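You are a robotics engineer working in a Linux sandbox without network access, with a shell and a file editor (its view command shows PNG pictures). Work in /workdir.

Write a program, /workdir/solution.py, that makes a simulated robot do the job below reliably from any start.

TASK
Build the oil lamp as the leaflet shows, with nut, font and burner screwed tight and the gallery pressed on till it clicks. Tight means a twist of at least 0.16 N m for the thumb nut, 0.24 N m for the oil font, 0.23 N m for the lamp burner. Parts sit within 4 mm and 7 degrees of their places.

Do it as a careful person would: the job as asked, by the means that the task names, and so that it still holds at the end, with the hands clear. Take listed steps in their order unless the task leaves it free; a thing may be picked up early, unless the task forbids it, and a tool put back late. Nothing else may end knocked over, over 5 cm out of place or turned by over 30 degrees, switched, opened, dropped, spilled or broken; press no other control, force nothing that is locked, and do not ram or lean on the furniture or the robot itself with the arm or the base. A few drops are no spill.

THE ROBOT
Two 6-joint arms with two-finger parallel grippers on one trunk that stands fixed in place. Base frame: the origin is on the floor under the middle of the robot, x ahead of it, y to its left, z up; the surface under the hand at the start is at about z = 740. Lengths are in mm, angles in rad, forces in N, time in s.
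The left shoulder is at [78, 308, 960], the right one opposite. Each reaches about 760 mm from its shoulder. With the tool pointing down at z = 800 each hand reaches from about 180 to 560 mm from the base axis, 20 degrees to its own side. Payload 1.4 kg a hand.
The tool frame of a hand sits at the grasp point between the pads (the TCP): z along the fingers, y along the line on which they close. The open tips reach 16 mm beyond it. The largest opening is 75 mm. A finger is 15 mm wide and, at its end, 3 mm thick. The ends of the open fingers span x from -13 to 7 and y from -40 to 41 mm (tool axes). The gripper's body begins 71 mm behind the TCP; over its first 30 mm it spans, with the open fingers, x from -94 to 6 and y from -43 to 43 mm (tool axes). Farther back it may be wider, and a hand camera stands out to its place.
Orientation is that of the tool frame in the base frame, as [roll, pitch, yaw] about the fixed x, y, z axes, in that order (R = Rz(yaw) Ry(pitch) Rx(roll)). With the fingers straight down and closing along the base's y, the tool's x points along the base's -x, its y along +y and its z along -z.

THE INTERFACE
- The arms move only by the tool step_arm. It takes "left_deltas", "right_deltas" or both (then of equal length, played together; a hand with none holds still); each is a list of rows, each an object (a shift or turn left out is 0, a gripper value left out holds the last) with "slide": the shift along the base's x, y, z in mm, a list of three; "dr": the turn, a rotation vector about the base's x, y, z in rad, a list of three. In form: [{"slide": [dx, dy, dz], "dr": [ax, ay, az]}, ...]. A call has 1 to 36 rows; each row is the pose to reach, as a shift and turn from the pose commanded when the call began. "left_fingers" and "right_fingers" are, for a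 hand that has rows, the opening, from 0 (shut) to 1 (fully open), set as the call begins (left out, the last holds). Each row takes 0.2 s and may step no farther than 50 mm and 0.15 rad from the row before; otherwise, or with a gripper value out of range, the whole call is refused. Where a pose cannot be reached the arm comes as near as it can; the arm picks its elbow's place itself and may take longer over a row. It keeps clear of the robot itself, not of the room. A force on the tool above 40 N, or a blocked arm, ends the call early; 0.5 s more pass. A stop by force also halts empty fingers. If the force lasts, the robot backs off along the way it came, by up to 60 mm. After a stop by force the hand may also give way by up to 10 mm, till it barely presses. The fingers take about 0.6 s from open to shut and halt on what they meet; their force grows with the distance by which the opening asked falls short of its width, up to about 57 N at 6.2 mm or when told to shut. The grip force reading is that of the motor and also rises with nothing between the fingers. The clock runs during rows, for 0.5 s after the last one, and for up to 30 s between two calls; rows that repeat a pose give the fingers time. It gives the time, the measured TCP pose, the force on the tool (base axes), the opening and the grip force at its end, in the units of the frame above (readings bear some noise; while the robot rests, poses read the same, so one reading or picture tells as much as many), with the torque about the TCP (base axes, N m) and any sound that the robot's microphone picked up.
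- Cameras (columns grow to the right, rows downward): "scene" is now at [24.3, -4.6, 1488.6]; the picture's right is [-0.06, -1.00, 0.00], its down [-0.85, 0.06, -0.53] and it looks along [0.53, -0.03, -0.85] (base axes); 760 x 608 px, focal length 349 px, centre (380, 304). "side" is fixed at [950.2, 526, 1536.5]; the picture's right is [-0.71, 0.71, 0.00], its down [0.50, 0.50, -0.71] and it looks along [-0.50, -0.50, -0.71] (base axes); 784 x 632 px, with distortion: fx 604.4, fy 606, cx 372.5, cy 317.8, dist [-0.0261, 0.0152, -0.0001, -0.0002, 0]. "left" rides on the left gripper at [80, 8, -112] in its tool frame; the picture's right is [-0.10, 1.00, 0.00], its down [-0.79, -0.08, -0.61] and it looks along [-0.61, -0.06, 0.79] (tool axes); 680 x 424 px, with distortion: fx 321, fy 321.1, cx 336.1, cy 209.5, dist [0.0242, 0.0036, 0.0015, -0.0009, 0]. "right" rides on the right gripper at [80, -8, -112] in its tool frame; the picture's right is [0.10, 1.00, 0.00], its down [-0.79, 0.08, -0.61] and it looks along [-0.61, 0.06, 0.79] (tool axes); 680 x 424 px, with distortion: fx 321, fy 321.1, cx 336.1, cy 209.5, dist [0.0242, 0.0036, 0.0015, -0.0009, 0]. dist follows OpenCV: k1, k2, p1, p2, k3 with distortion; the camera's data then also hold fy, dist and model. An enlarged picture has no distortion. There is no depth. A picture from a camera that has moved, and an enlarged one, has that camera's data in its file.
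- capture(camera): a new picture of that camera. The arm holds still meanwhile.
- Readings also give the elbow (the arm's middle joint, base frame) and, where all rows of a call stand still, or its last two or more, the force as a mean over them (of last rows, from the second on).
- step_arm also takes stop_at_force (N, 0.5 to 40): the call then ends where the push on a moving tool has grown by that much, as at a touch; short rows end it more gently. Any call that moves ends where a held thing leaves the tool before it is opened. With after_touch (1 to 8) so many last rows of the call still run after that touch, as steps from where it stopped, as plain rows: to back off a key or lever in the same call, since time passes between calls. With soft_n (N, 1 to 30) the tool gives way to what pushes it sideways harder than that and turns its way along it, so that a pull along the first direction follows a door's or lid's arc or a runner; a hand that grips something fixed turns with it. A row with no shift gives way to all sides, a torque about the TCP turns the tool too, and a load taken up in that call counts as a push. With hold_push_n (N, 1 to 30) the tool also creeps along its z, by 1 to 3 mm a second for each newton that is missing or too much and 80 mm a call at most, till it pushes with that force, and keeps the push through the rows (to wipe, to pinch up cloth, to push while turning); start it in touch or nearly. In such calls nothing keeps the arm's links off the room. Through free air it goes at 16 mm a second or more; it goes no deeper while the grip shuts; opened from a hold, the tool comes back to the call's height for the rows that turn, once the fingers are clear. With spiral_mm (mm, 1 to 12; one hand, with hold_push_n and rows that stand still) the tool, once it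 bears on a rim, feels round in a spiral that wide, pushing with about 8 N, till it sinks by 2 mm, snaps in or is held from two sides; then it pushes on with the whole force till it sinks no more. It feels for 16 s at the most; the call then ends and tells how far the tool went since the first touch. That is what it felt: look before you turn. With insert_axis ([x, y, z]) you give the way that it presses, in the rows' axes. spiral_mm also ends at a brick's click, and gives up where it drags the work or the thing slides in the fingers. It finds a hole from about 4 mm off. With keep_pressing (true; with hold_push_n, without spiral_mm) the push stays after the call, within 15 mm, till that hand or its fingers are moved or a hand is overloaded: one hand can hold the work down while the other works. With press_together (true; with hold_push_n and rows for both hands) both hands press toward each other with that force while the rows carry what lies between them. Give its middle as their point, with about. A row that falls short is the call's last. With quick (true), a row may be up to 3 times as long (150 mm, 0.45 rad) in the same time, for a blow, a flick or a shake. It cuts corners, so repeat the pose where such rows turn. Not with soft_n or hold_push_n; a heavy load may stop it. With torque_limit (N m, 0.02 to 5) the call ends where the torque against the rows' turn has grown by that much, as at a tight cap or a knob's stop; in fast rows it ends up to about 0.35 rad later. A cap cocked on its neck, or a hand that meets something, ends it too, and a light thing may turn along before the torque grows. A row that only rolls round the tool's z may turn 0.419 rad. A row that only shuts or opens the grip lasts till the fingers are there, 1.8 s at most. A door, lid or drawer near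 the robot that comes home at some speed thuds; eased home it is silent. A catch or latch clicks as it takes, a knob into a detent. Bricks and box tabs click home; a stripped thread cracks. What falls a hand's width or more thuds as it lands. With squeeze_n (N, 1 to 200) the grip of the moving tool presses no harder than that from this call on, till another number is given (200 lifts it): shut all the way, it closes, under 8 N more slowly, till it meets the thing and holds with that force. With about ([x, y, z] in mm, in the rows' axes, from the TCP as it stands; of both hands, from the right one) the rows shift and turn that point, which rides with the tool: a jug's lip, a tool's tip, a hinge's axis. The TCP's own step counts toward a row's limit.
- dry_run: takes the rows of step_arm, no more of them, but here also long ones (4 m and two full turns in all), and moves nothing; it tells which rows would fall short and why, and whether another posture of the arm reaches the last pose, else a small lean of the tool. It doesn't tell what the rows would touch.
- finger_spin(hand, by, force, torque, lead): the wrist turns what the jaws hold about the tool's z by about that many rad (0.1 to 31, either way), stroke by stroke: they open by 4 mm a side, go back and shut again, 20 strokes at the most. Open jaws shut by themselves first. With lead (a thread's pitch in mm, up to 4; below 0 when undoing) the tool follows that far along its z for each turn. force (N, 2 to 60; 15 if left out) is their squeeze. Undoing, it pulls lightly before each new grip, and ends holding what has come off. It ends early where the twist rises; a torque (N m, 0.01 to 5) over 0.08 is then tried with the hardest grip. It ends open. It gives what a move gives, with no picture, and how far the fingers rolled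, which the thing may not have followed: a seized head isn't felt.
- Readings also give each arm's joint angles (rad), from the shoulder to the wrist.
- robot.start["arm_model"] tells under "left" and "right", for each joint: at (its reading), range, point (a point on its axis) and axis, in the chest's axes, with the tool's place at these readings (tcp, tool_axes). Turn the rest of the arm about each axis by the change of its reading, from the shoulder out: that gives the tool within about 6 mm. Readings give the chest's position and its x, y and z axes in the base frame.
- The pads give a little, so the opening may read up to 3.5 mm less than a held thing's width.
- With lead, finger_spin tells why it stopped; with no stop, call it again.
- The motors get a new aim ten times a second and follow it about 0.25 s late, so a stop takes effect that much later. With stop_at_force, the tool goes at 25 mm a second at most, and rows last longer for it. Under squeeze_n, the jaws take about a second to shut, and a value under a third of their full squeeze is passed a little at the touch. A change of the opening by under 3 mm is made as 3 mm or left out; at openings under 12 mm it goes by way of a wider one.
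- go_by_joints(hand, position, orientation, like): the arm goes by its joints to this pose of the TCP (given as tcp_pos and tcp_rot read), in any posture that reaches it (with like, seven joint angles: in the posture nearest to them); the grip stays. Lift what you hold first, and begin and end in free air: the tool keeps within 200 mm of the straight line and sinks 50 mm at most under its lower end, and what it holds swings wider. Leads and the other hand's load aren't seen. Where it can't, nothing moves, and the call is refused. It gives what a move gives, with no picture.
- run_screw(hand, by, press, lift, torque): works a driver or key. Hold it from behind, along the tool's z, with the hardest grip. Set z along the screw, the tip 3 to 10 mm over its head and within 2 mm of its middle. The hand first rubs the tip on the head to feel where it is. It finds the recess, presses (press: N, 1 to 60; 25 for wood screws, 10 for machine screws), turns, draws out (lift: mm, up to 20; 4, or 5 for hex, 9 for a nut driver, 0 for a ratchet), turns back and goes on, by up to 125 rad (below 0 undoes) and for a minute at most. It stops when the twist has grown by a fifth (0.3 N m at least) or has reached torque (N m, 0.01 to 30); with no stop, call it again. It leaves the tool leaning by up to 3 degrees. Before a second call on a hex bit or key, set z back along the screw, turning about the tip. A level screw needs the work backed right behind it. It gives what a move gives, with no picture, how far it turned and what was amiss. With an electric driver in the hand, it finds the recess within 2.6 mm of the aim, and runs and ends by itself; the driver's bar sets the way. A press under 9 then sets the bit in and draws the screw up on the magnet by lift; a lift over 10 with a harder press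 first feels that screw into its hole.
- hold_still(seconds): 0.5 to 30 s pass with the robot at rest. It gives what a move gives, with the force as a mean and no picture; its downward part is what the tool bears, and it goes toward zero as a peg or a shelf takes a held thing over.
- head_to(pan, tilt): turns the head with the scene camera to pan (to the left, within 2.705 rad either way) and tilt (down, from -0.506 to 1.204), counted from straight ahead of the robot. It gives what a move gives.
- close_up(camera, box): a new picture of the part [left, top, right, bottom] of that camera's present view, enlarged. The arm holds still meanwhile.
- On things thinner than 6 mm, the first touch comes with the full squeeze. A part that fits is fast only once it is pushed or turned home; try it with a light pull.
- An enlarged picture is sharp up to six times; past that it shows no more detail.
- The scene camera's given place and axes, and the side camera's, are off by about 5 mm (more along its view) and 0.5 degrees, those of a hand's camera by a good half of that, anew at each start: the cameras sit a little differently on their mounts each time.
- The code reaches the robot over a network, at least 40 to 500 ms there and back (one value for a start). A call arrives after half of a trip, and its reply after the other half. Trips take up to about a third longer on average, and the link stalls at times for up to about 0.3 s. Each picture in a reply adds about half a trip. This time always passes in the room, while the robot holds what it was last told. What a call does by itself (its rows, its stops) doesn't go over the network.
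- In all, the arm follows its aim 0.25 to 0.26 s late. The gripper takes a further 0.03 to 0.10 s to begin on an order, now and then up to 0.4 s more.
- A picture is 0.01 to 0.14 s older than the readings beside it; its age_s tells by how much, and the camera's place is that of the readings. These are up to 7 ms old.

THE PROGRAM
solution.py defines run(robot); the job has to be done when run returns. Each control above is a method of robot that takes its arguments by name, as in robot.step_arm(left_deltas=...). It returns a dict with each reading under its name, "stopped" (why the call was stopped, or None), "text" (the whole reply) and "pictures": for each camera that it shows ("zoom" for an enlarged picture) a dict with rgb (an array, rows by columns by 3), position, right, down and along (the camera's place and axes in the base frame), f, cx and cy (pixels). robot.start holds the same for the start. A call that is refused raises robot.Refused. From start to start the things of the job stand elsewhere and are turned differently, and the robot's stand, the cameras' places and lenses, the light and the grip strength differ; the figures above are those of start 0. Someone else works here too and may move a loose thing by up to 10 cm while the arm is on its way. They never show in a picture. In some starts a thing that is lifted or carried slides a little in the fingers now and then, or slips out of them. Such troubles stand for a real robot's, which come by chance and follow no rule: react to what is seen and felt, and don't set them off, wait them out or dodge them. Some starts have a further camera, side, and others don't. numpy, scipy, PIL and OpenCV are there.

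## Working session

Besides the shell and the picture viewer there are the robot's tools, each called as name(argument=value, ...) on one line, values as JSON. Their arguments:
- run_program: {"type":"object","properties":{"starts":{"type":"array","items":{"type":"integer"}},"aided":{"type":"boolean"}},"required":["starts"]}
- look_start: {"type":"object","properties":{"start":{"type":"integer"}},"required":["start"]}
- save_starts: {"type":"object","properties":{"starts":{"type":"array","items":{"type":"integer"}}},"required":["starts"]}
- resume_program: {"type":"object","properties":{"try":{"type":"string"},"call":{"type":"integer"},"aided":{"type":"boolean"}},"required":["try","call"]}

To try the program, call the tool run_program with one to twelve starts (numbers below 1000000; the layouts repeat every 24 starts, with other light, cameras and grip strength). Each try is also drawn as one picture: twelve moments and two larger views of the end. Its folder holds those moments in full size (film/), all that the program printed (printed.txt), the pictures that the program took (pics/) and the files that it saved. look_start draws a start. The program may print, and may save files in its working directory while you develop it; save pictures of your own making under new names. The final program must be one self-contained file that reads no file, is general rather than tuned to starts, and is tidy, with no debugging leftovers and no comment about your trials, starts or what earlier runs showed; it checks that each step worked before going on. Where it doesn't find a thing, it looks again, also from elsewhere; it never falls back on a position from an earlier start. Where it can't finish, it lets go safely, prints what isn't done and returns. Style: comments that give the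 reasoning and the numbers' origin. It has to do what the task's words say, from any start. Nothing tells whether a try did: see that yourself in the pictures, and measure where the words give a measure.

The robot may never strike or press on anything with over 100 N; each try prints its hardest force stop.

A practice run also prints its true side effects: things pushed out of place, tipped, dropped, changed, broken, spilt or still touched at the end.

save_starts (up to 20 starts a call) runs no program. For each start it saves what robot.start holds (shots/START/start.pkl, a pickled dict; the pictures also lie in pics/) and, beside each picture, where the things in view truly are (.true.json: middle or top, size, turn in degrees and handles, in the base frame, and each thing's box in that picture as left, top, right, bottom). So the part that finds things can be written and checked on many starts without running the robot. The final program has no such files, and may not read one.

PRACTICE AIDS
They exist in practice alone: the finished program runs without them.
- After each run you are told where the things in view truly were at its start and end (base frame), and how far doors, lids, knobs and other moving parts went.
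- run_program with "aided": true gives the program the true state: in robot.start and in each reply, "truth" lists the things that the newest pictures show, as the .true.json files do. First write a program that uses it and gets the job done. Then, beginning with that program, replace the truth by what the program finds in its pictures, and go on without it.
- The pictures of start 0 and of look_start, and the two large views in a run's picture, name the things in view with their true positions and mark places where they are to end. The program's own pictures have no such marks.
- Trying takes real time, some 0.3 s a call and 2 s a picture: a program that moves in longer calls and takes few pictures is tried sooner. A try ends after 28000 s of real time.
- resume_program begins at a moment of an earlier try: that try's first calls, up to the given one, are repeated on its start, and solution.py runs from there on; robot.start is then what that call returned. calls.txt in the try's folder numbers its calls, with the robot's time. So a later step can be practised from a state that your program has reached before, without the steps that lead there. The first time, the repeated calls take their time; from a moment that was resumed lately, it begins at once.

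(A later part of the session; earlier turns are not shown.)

```bash
cd /workdir; ls; wc -l src/*.py; cat build.sh; cat solution.py
```

```text
build.sh
dev
lamp.py
pics
runs
shots
solution.py
src
start0
   224 src/1_geometry.py
   298 src/2_shapes.py
   155 src/3_vision.py
   278 src/4_world.py
   216 src/5_finder.py
   185 src/6_space.py
   192 src/7_rig.py
   186 src/8_scout.py
   223 src/9_planner.py
   370 src/a_job.py
  2327 total
#!/bin/bash
cd /workdir; cat $(LC_ALL=C ls src/[0-9a-z]_*.py) > lamp.py
import sys; sys.path.insert(0,'/workdir/dev')
import wrap
def run(robot): wrap.go(robot,stop='black ring')
```

```bash
cd /workdir; cat src/0_*.py src/1_*.py src/2_*.py
```

```text
"""Builds the oil lamp of the leaflet with the two-armed robot.

The arms are soft and their readings are off by degrees, while the parts fit to a millimetre or
two. So all is done by sight: the outline of each part is matched to the edges in the pictures,
and one Kalman filter keeps the poses of the things together with the errors of the arms and
cameras. One hand works, the other watches from the side.

The base is first set down midway before the robot, where both arms can reach the top of the
finished lamp. Then each part is fetched, put on, screwed or pressed, and checked. Whatever is
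not where it should be is looked for again, and stood upright if it has fallen.

Units are mm, rad, N and N m; a pose is a 4 x 4 matrix.
"""
from collections import namedtuple
from functools import cached_property, partial

import cv2
import numpy as np
from scipy.sparse.csgraph import dijkstra
from scipy.spatial import ConvexHull
from scipy.spatial.distance import cdist
from scipy.spatial.transform import Rotation

DEG = np.pi / 180
TABLE = 740.0
SIDE = {'left': 1, 'right': -1}
OTHER = {'left': 'right', 'right': 'left'}
EYE = np.eye(4)


class Trouble(Exception):
    """A step did not go as planned; the robot has to look again before it goes on."""


# ---------------------------------------------------------------------------- geometry

def rot(vector):
    return cv2.Rodrigues(np.array(vector, float))[0]


def rotvec(R):
    return Rotation.from_matrix(R).as_rotvec()


def axis_turn(k, angle):
    """The rotation about the k-th axis. Like most of what follows, it also takes arrays."""
    R = np.zeros(np.shape(angle) + (3, 3))
    i, j, c, s = (k + 1) % 3, (k + 2) % 3, np.cos(angle), np.sin(angle)
    R[..., k, k], R[..., i, i], R[..., j, j], R[..., i, j], R[..., j, i] = 1, c, c, -s, s
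    return R


rx, ry, rz = [partial(axis_turn, k) for k in range(3)]


def pose(R, p=0):
    T = np.zeros(np.broadcast_shapes(R.shape[:-2], np.shape(p)[:-1]) + (4, 4))
    T[..., :3, :3], T[..., :3, 3], T[..., 3, 3] = R, p, 1
    return T


def shift(p):
    return pose(EYE[:3, :3], p)


def up(dz):
    return shift(np.multiply.outer(dz, EYE[2, :3]))


def spin(angle):
    return pose(rz(angle))


def inv(T):
    return pose(T[:3, :3].T, -T[:3, :3].T @ T[:3, 3])


def apply(T, points):
    return np.asarray(points) @ T[:3, :3].T + T[:3, 3]


def norm(v):
    return np.linalg.norm(v, axis=-1)


def unit(v):
    return v / np.maximum(norm(v), 1e-9)[..., None]


def step_of(x):
    """The pose of a small step x = [turn, shift]."""
    return pose(rot(x[:3]), x[3:])


def nudge(T, x):
    """T turned about its own origin and shifted, both in the outer axes."""
    return pose(rot(x[:3]) @ T[:3, :3], T[:3, 3] + x[3:])


def difference(T, T0):
    """The nudge that takes T0 to T."""
    return np.r_[rotvec(T[:3, :3] @ T0[:3, :3].T), T[:3, 3] - T0[:3, 3]]


def twists(p, R=EYE[:3, :3]):
    """As columns, the spatial twists of turning about p and of shifting, along the axes R."""
    B = np.zeros((6, 6))
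    B[:3, :3] = B[3:, 3:] = R
    B[3:, :3] = np.cross(p, R.T).T
    return B


def yaw_of(T):
    return np.arctan2(T[1, 0], T[0, 0])


def tilt_of(T):
    return np.arccos(np.clip(T[..., 2, 2], -1, 1))


def level(T):
    """T stood upright, with its turn about the vertical kept."""
    return pose(rz(np.arctan2(T[1, 0] - T[0, 1], T[0, 0] + T[1, 1])), T[:3, 3])


def wrap(angle):
    return (angle + np.pi) % (2 * np.pi) - np.pi


def joined(rows, last):
    """The rows with one more column."""
    shape = np.broadcast_shapes(np.shape(rows)[:-1], np.shape(last))
    return np.concatenate([np.broadcast_to(rows, shape + np.shape(rows)[-1:]),
                           np.broadcast_to(last, shape)[..., None]], -1)


def grid(*values):
    """Each combination of the values, as a row."""
    return np.stack(np.meshgrid(*values, indexing='ij'), -1).reshape(-1, len(values))


# ---------------------------------------------------------------------------- the arms' build

# Link lengths and joint ranges as in robot.start['arm_model'], without its idle third joint.
UPPER_ARM, FOREARM, CRANK, WRIST_LINK = 264.0, np.hypot(245, 60), np.arctan2(60, 245), 74.0
WRIST = np.array([-44.0, 0, -166.3])
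LOWEST = np.array([-2.58, -1.536, CRANK + 0.12, -1.536, -1.536, -2.059])
HIGHEST = np.array([2.58, 2.059, 3.054, 1.536, 1.536, 2.059])
# N m per rad, measured as the joints' lag behind their command under known loads.
STIFFNESS = np.array([80.0, 80, 80, 10, 10, 10])


def shoulder(hand):
    return np.array([60.0, 300 * SIDE[hand], 960])


def linkage(hand, q):
    """The tool's pose, and a point on each joint's axis with that axis."""
    pan, lift, elbow, pitch, yaw, roll = np.moveaxis(q, -1, 0)
    Z = rz(pan)
    p1 = shoulder(hand) + 20 * Z[..., 0]
    p2 = p1 + UPPER_ARM * (Z @ ry(lift))[..., 2]
    p3 = p2 + FOREARM * (Z @ ry(lift + elbow - CRANK))[..., 2]
    R3 = Z @ ry(lift + elbow + pitch)
    p4 = p3 + WRIST_LINK * R3[..., 2]
    R = R3 @ rx(yaw) @ rz(roll)
    axes = np.stack([Z[..., 2], Z[..., 1], Z[..., 1], Z[..., 1], R3[..., 0], R[..., 2]], -2)
    return pose(R, p4 - R @ WRIST), np.stack([shoulder(hand) + 0 * p1, p1, p2, p3, p4, p4], -2), axes


def forward(hand, q):
    return linkage(hand, q)[0]


def inverse(hand, T):
    """The joint angles of a tool pose, elbow up. If it is too far, the elbow is straight."""
    x, y, z = np.moveaxis(T[..., :3, 3] + T[..., :3, :3] @ WRIST - shoulder(hand), -1, 0)
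    pan = np.arctan2(y, x)
    M = rz(-pan) @ T[..., :3, :3]
    pitch = np.arctan2(M[..., 0, 2], M[..., 2, 2]) % (2 * np.pi)
    out, high = np.hypot(x, y) - 20 - WRIST_LINK * np.sin(pitch), z - WRIST_LINK * np.cos(pitch)
    c = np.clip((out ** 2 + high ** 2 - UPPER_ARM ** 2 - FOREARM ** 2) / (2 * UPPER_ARM * FOREARM), -1, 1)
    bend = np.arccos(c)
    lift = np.arctan2(out, high) - np.arctan2(FOREARM * np.sin(bend), UPPER_ARM + FOREARM * c)
    return np.stack([pan, lift, bend + CRANK, pitch - lift - bend - CRANK,
                     np.arcsin(np.clip(-M[..., 1, 2], -1, 1)), np.arctan2(M[..., 1, 0], M[..., 1, 1])], -1)


def in_range(q, margin=0.05):
    return ((q > LOWEST + margin) & (q < HIGHEST - margin)).all(-1)


def joint_torques(hand, q, force, point):
    """What a force on a point of the tool does to each joint."""
    T, P, A = linkage(hand, q)
    return np.cross(A, apply(T, point) - P) @ force / 1000


def weight_torques(T, P, A):
    """The same for the arm's own weight; rough masses do, as their effect is calibrated."""
    middles = np.vstack([P[0], (P[1:4] + P[2:5]) / 2, P[4], apply(T, [-30, 0, -110])])
    kg = np.array([0, 1.2, 0.9, 0.45, 0.4, 0.8])
    moments = np.array([kg[j:] @ (middles[j:] - P[j]) for j in range(6)])
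    return (np.cross(moments, [0, 0, -9.81e-3]) * A).sum(1)


def heading(hand, point):
    d = point[..., :2] - shoulder(hand)[:2]
    return np.arctan2(d[..., 1], d[..., 0])


def distance(hand, point):
    return norm(point[..., :2] - shoulder(hand)[:2])


def lean(azimuth, tilt):
    """The fingers pointing down, tilted toward an azimuth, and closing on a level line."""
    return rz(azimuth) @ ry(np.pi - tilt)


def azimuth_of(tool):
    return np.arctan2(-tool[..., 0, 1], tool[..., 1, 1])


# ---------------------------------------------------------------------------- shapes

class Turned:
    """A body of revolution. Its profile runs counter-clockwise in (r, z); a third number marks
    a corner that is rounded and shows no line."""

    def __init__(self, profile):
        self.p = np.array([v[:2] for v in profile], float)
        self.sharp = np.array([len(v) == 2 for v in profile])
        self.d = np.roll(self.p, -1, 0) - self.p
        self.n = unit(np.c_[self.d[:, 1], -self.d[:, 0]])
        self.corner_n = unit(self.n + np.roll(self.n, 1, 0))
        self.faces = np.flatnonzero(2 * self.p[:, 0] + self.d[:, 0] > 0)
        self.centre = np.array([0, 0, (self.p[:, 1].max() + self.p[:, 1].min()) / 2])
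        self.reach = norm(self.p - self.centre[1:]).max()
        self.points = self.swing(self.p, np.arange(4)[:, None] * np.pi / 2).reshape(-1, 3)

    @staticmethod
    def swing(flat, angle):
        """Profile points or normals, turned about the axis."""
        return np.stack(np.broadcast_arrays(flat[..., 0] * np.cos(angle), flat[..., 0] * np.sin(angle),
                                            flat[..., 1]), -1)

    def along(self, i, spacing):
        count = max(1, round(norm(self.d[i]) / spacing))
        return self.p[i] + (np.arange(count)[:, None] + 0.5) / count * self.d[i]

    def edges(self, eye, spacing):
        """Points of the lines that show from the eye, with their tangents and surface normals."""
        out = []
        rho, azimuth = np.hypot(eye[0], eye[1]), np.arctan2(eye[1], eye[0])
        for i, (r, z) in enumerate(self.p):
            if r > 0:
                count = max(12, int(2 * np.pi * r / spacing))
                a = (np.arange(count) + 0.5) * 2 * np.pi / count
                toward = np.c_[rho * np.cos(a) - r, np.full(count, eye[2] - z)]
                before, after = toward @ self.n[i - 1] > 0, toward @ self.n[i] > 0
                a = azimuth + a[before | after if self.sharp[i] else before != after]
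                out.append((self.swing(self.p[i], a), self.swing(EYE[0, :2], a + np.pi / 2),
                            self.swing(self.corner_n[i], a)))
            nr, nz = self.n[i]
            grazing = nr * r - nz * (eye[2] - z)
            if i in self.faces and abs(grazing) < abs(nr) * rho:
                points = self.along(i, spacing)
                for sign in (1, -1):
                    a = np.full(len(points), azimuth + sign * np.arccos(grazing / (nr * rho)))
                    out.append((self.swing(points, a), self.swing(unit(self.d[i]), a),
                                self.swing(self.n[i], a)))
        return [np.vstack(column) for column in zip(*out)]

    def hides(self, X, eye):
        """Which of the sight lines from the points X to the eye cut one of its cones."""
        D = eye - X
        p, d, n = self.p[self.faces], self.d[self.faces], self.n[self.faces]
        A, B, C = [(u[:, :2] * v[:, :2]).sum(1)[:, None] for u, v in ((D, D), (X, D), (X, X))]
        e, g, m = (n * p).sum(1) - n[:, 1] * X[:, 2:], -n[:, 1] * D[:, 2:], n[:, 0] ** 2
        a, b, c = m * A - g * g, m * B - e * g, m * C - e * e
        square = np.where(m < 1e-9, 0, b * b - a * c)
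        hit = np.zeros(len(X), bool)
        for sign in (1, -1):
            t = (sign * np.sqrt(np.abs(square)) - b) / np.where(np.abs(a) < 1e-9, 1e-9, a)
            r = np.sqrt(np.abs(A * t * t + 2 * B * t + C)) - p[:, 0]
            z = X[:, 2:] + t * D[:, 2:] - p[:, 1]
            share = (r * d[:, 0] + z * d[:, 1]) / (d * d).sum(1)
            hit |= ((square >= 0) & (t > 0) & (t < 1) & (share >= 0) & (share <= 1)
                    & (np.abs(r * n[:, 0] + z * n[:, 1]) < 0.05)).any(1)
        return hit

    def skin(self, spacing):
        """Points all over the surface, with their normals."""
        out = []
        for i in self.faces:
            for point in self.along(i, spacing):
                a = np.linspace(0, 2 * np.pi, max(4, int(2 * np.pi * point[0] / spacing)), False)
                out.append(np.c_[self.swing(point, a + i), self.swing(self.n[i], a + i)])
        return np.vstack(out)

    @cached_property
    def distances(self):
        """The distance to it over (r, z) in half millimetres; z begins 80 mm below its foot."""
        outside = np.ones((680, 300), np.uint8)
        cv2.fillPoly(outside, [np.round((self.p + [0, 80]) * 32).astype(np.int32)], 0, shift=4)
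        return cv2.distanceTransform(outside, cv2.DIST_L2, cv2.DIST_MASK_PRECISE) / 2

    def gap(self, X):
        return self.distances[(2 * X[:, 2] + 160.5).clip(0, 679).astype(int),
                              (2 * np.hypot(X[:, 0], X[:, 1]) + 0.5).clip(0, 299).astype(int)]


class Convex:
    """The convex body round some points."""

    def __init__(self, points):
        self.points = np.array(points, float)
        self.planes = ConvexHull(self.points).equations
        self.centre = (self.points.min(0) + self.points.max(0)) / 2
        self.reach = norm(self.points - self.centre).max()

    def hides(self, X, eye):
        height = X @ self.planes[:, :3].T + self.planes[:, 3]
        rate = (eye - X) @ self.planes[:, :3].T
        t = -height / np.where(np.abs(rate) < 1e-9, 1e-9, rate)
        return np.where(rate < 0, t, 0).max(1).clip(0) < np.where(rate > 0, t, 1).min(1).clip(None, 1)


class Box(Convex):
    """A box round the origin; core holds its half sides."""

    def __init__(self, *sides):
        self.core = np.array(sides) / 2
        super().__init__((np.array(list(np.ndindex(2, 2, 2))) * 2 - 1) * self.core)

    def along(self, k, spacing):
        count = max(1, round(2 * self.core[k] / spacing))
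        return ((np.arange(count) + 0.5) * 2 / count - 1) * self.core[k]

    def edges(self, eye, spacing):
        out = []
        for k in range(3):
            axis, run = EYE[k, :3], self.along(k, spacing)[:, None]
            for corner in self.points[self.points[:, k] > 0] * (1 - axis):
                out.append((corner + run * axis, 0 * run + axis, 0 * run + unit(np.sign(corner))))
        return [np.vstack(column) for column in zip(*out)]

    def skin(self, spacing):
        out = []
        for k in range(3):
            face = np.insert(grid(*[self.along(j, spacing) for j in range(3) if j != k]), k, 0, 1)
            out += [np.c_[face + side * self.core, 0 * face + side] for side in (EYE[k, :3], -EYE[k, :3])]
        return np.vstack(out)

    def gap(self, X):
        return norm((np.abs(X) - self.core).clip(0))


def turned(*profile):
    return Turned(profile), EYE


def slab(depth, width, height, T=EYE):
    return Box(depth, width, height), T @ up(height / 2)


def bar(start, end, radius, azimuth=0.0):
    """A round bar between two points (r, z) of the half plane at an azimuth."""
    d = np.subtract(end, start)
    shape = Turned([(0, 0), (radius, 0), (radius, norm(d)), (0, norm(d))])
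    return shape, spin(azimuth) @ pose(ry(np.arctan2(*d)), [start[0], 0, start[1]])


class Grip:
    """Where the pads close: at a height on the part, over a width, so deep along the tool's z,
    and on its axis or on a wall that far out."""

    def __init__(self, height, width, depth, out=0.0):
        self.height, self.width, self.out = height, width, out
        self.point = np.array([1.0, 0, depth])      # the pads' middle lies at x = 1
        self.opening = min(75, width + 16)

    def tool(self, T, azimuth, tilt):
        """The tool's pose that takes a part at T."""
        R = lean(azimuth, tilt)
        return pose(R, apply(T, [0, 0, self.height]) + self.out * R[..., 1] - R @ self.point)


class Part:
    """A thing's shape and how to handle it. Its frame has z along its axis, from its foot.

    seat is the height of its foot over the table in the finished lamp, mouth the height at
    which it begins to go on. A part with a twist is screwed down the last mm, its thread.
    period is the turn after which it looks the same, 0 if it is round.
    """

    def __init__(self, pieces, colours, grips=(), seat=0.0, mouth=168.0, kg=0.0, squeeze=200,
                 thread=0.0, twist=0.0, period=0.0, reversible=False, glass=False):
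        self.pieces, self.colours, self.grips = pieces, colours.split(), grips
        self.seat, self.mouth, self.kg, self.squeeze = seat, mouth, kg, squeeze
        self.rest, self.twist = seat + thread, twist
        self.period, self.reversible, self.glass = period, reversible, glass
        self.turn_step = 0.07 if glass else 0.13        # faint edges need a finer search
        self.body = [(shape, P) for shape, P in pieces if P[2, 2] > 0.8]
        self.trim = [(shape, P) for shape, P in pieces if P[2, 2] <= 0.8]       # spokes, knob
        corners = np.vstack([apply(P, shape.points) for shape, P in pieces])
        self.height, self.radius = corners[:, 2].max(), norm(corners[:, :2]).max()
        self.middle = np.array([0, 0, self.height / 2])
        self.reach = norm(corners - self.middle).max()
        self.spacing = np.clip(self.reach / 6, 3, 10)
        self.skin = self.surface(self.spacing)
        # The centre of mass, as an integral over the surface (Gauss), and its height over the
        # table for each degree of tilt: the part comes to rest in the dips of that curve.
        z, nz = self.surface(self.spacing / 3)[:, [2, 5]].T
        self.mass_centre = np.array([0, 0, (z * z * nz).sum() / (2 * z * nz).sum()])
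        rim = np.vstack([apply(P, shape.points) for shape, P in self.body]) - self.mass_centre
        tilts = np.arange(181)[:, None] * DEG
        self.rise = (norm(rim[:, :2]) * np.sin(tilts) - rim[:, 2] * np.cos(tilts)).max(1)

    def surface(self, spacing):
        skins = [(shape.skin(spacing), P) for shape, P in self.pieces]
        return np.vstack([np.c_[apply(P, s[:, :3]), s[:, 3:] @ P[:3, :3].T] for s, P in skins])

    def resting_tilt(self, tilt):
        """The tilt at which it comes to rest when it is let go at a tilt."""
        k = round(tilt / DEG)
        while True:
            lower = min(range(max(0, k - 2), min(181, k + 3)), key=lambda j: self.rise[j])
            if self.rise[lower] >= self.rise[k]:
                return k * DEG
            k = lower

    def lying(self, R, xy=(0, 0), floor=TABLE):
        """Its pose when it is turned by R and touches the floor, its centre of mass over xy."""
        height = np.interp(tilt_of(R) / DEG, np.arange(181), self.rise)
        return pose(R, joined(xy, floor + height) - R @ self.mass_centre)


def wall_grips(height, thickness, depth, radius):
    return [Grip(height, thickness, depth, side * radius) for side in (1, -1)]


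# The profiles were measured in close pictures from several sides, the seats and mouths on the
# built lamp, the weights from the arm's sag. The parts stand in the leaflet's order. Low parts
# are held by the fingers' last 6 mm, to keep the tips off what lies below.
PARTS = {
    'base': Part([slab(130, 130, 20), turned((0, 20), (4, 20), (4, 165), (2, 168), (0, 168))],
                 'green brass', [Grip(135, 8, 0)], kg=0.75, period=np.pi / 2),
    'dome': Part([turned((4.5, 0), (28, 0), (28, 8.8), (20.2, 16), (11, 19.5, 0), (4.5, 20))],
                 'brass', [Grip(7.5, 56, 10.5)], seat=20, squeeze=30),
    'black ring': Part([turned((4.5, 0), (10, 0, 0), (17, 2), (17, 12), (10, 14, 0), (4.5, 14))],
                       'dark', [Grip(8, 34, 10.5)], seat=40, squeeze=30, reversible=True),
    'stem': Part([turned((4.5, 0), (13.4, 0), (19.9, 7.1, 0), (19.9, 17.8, 0), (11.5, 32.2, 0),
                         (13.1, 38), (4.5, 38))],
                 'pale', [Grip(13, 40, 7)], seat=54, squeeze=30),
    'brass ring': Part([turned((4.5, 0), (8, 0, 0), (14, 2), (14, 10), (8, 12, 0), (4.5, 12))],
                       'brass', [Grip(7.5, 28, 10.5)], seat=92, squeeze=30, reversible=True),
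    'bead': Part([turned((4.5, 0), (12.1, 0), (18.7, 6.2), (18.7, 17.8), (12.1, 24), (4.5, 24))],
                 'green', [Grip(12, 37.4, 8)], seat=104, squeeze=30, reversible=True),
    'cup': Part([turned((4.5, 0), (13, 0), (25, 6.7), (25, 14.1), (4.5, 14.1))],
                'brass', [Grip(10, 50, 10)], seat=128, squeeze=30),
    'nut': Part([turned((4.4, 0), (14, 0), (14, 12), (4.4, 12))],
                'pale blue', [Grip(7.5, 28, 10.5)], seat=143, thread=7, twist=0.16, reversible=True),
    'font': Part([turned((0, 0), (17.3, 0), (17.3, 5), (30.8, 13.2, 0), (33.2, 17.4, 0), (36, 27.4),
                         (33.2, 36.8, 0), (30.6, 42.8, 0), (21.4, 50, 0), (13.5, 50), (13.5, 71),
                         (12.6, 72), (9.4, 72), (9.4, 60), (0, 60))],
                 'pale brass', [Grip(62, 27, 8)], seat=156, thread=4, twist=0.24, kg=0.3),
    'holder': Part([turned((14.2, 0), (21.2, 0), (21.2, 11.8), (14.2, 11.8)),
                    turned((52.2, 15.2), (62.8, 15.2), (62.8, 25.7), (61.1, 25.7), (58.8, 17.7),
                           (52.2, 17.7))]
                   + [bar(*ends, 1.5, (45 + 90 * k) * DEG) for k in range(4)
                      for ends in (((21, 6), (39, 6)), ((39, 6), (53, 15)))],
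                   'brass', [Grip(8, 42.4, 10.5)] + wall_grips(22.5, 3, 12.5, 61.5),
                   seat=206, mouth=228, period=np.pi / 2),
    'burner': Part([turned((0, 0), (19.7, 0), (19.7, 16.2), (6, 16.2), (6, 39), (5.3, 41.5),
                           (4.1, 41.5), (4.1, 20), (0, 20)),
                    bar((19.7, 10), (29.5, 10), 1.3), bar((29.5, 10), (32.3, 10), 5.2)],
                   'brass', [Grip(10, 39.4, 9)], seat=218, mouth=228, thread=4, twist=0.23, period=2 * np.pi),
    'wick': Part([turned((6.5, 0), (9.1, 0), (9.1, 24), (6.5, 24))],
                 'pale', [Grip(16, 18.2, 9)], seat=234, mouth=259.5, squeeze=8, reversible=True),
    'gallery': Part([turned((10, 0), (24.2, 0), (24.2, 22), (22.6, 22), (22.6, 8), (10, 8))],
                    'copper', [Grip(14, 48.4, 8)], seat=234, mouth=258, squeeze=30),
    'spreader': Part([turned((0, 0), (2.7, 0), (2.7, 13.3), (7, 13.3), (7, 25.5), (9.1, 25.5),
                             (9.1, 27.5), (0, 27.5))],
                     'pale blue', [Grip(25, 18.2, 9)], seat=245, mouth=259.5, squeeze=15),
    'chimney': Part([turned((17.7, 0), (19.7, 0), (19.7, 14, 0), (22.5, 26, 0), (22.5, 34.5, 0),
                            (15.9, 57, 0), (15.9, 112.2), (13.8, 112.2), (13.8, 57, 0), (17.7, 14, 0))],
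                    'pale blue', [Grip(90, 31.8, 0)], seat=242, mouth=256, squeeze=30, glass=True),
    'shade': Part([turned((54, 0), (57.2, 0), (57.2, 11.3), (52.4, 32.1, 0), (41.2, 51.3, 0),
                          (29.1, 61), (29.1, 76), (25.9, 76), (25.9, 58), (54, 11.3, 0))],
                  'pale', [Grip(69, 58.2, 9)] + wall_grips(6, 3.2, 9, 55.6), seat=224, mouth=231.7),
    'crown': Part([turned((22.1, 0), (24.5, 0), (24.5, 7), (29.8, 7), (29.8, 19), (27.3, 19))],
                  'brass', [Grip(14.5, 59.6, 10.5)], seat=293, mouth=300, squeeze=30),
    'block': Part([slab(50, 50, 20)], 'wood', period=np.pi / 2),
    'leaflet': Part([slab(4, 424, 303, pose(ry(31 * DEG)))], 'pale', period=2 * np.pi),
}
ORDER = [name for name, part in PARTS.items() if part.seat]

# The gripper, from the task's figures and its own camera's pictures: (z, thickness, back edge)
# along a finger, whose front edge runs at x = 7.
FINGER_SECTIONS = np.array([(-62, 25, -62), (-18, 11, -30), (16, 3.5, -5)])
TIPS = np.array([7.0, 0, 16])       # where leaning fingertips touch
FINGER = Convex([(x, y, z) for z, thick, back in FINGER_SECTIONS for x in (7, back) for y in (0, thick)])
PALM = Convex([(x, y, z) for x in (-94, 6) for y in (-43, 43) for z in (-62, -88)])
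MOTOR = Turned([(0, 0), (29, 0), (29, 100), (0, 100)])
LINKS = [Turned([(0, -20), (40, -20), (40, length + 20), (0, length + 20)])
         for length in (UPPER_ARM, FOREARM, WRIST_LINK)]


def hand_pieces(width):
    return [(FINGER, shift([0, width / 2, 0])), (PALM, EYE), (MOTOR, shift([-44, 0, -190])),
            (FINGER, shift([0, -width / 2, 0]) @ np.diag([1.0, -1, 1, 1]))]


def arm_pieces(hand, q):
    _, joints, axes = linkage(hand, q)
    runs = unit(joints[2:5] - joints[1:4])
    return [(link, pose(np.c_[np.cross(axes[1], run), axes[1], run], start))
            for link, run, start in zip(LINKS, runs, joints[1:])]

cat: 'src/0_*.py': No such file or directory
```

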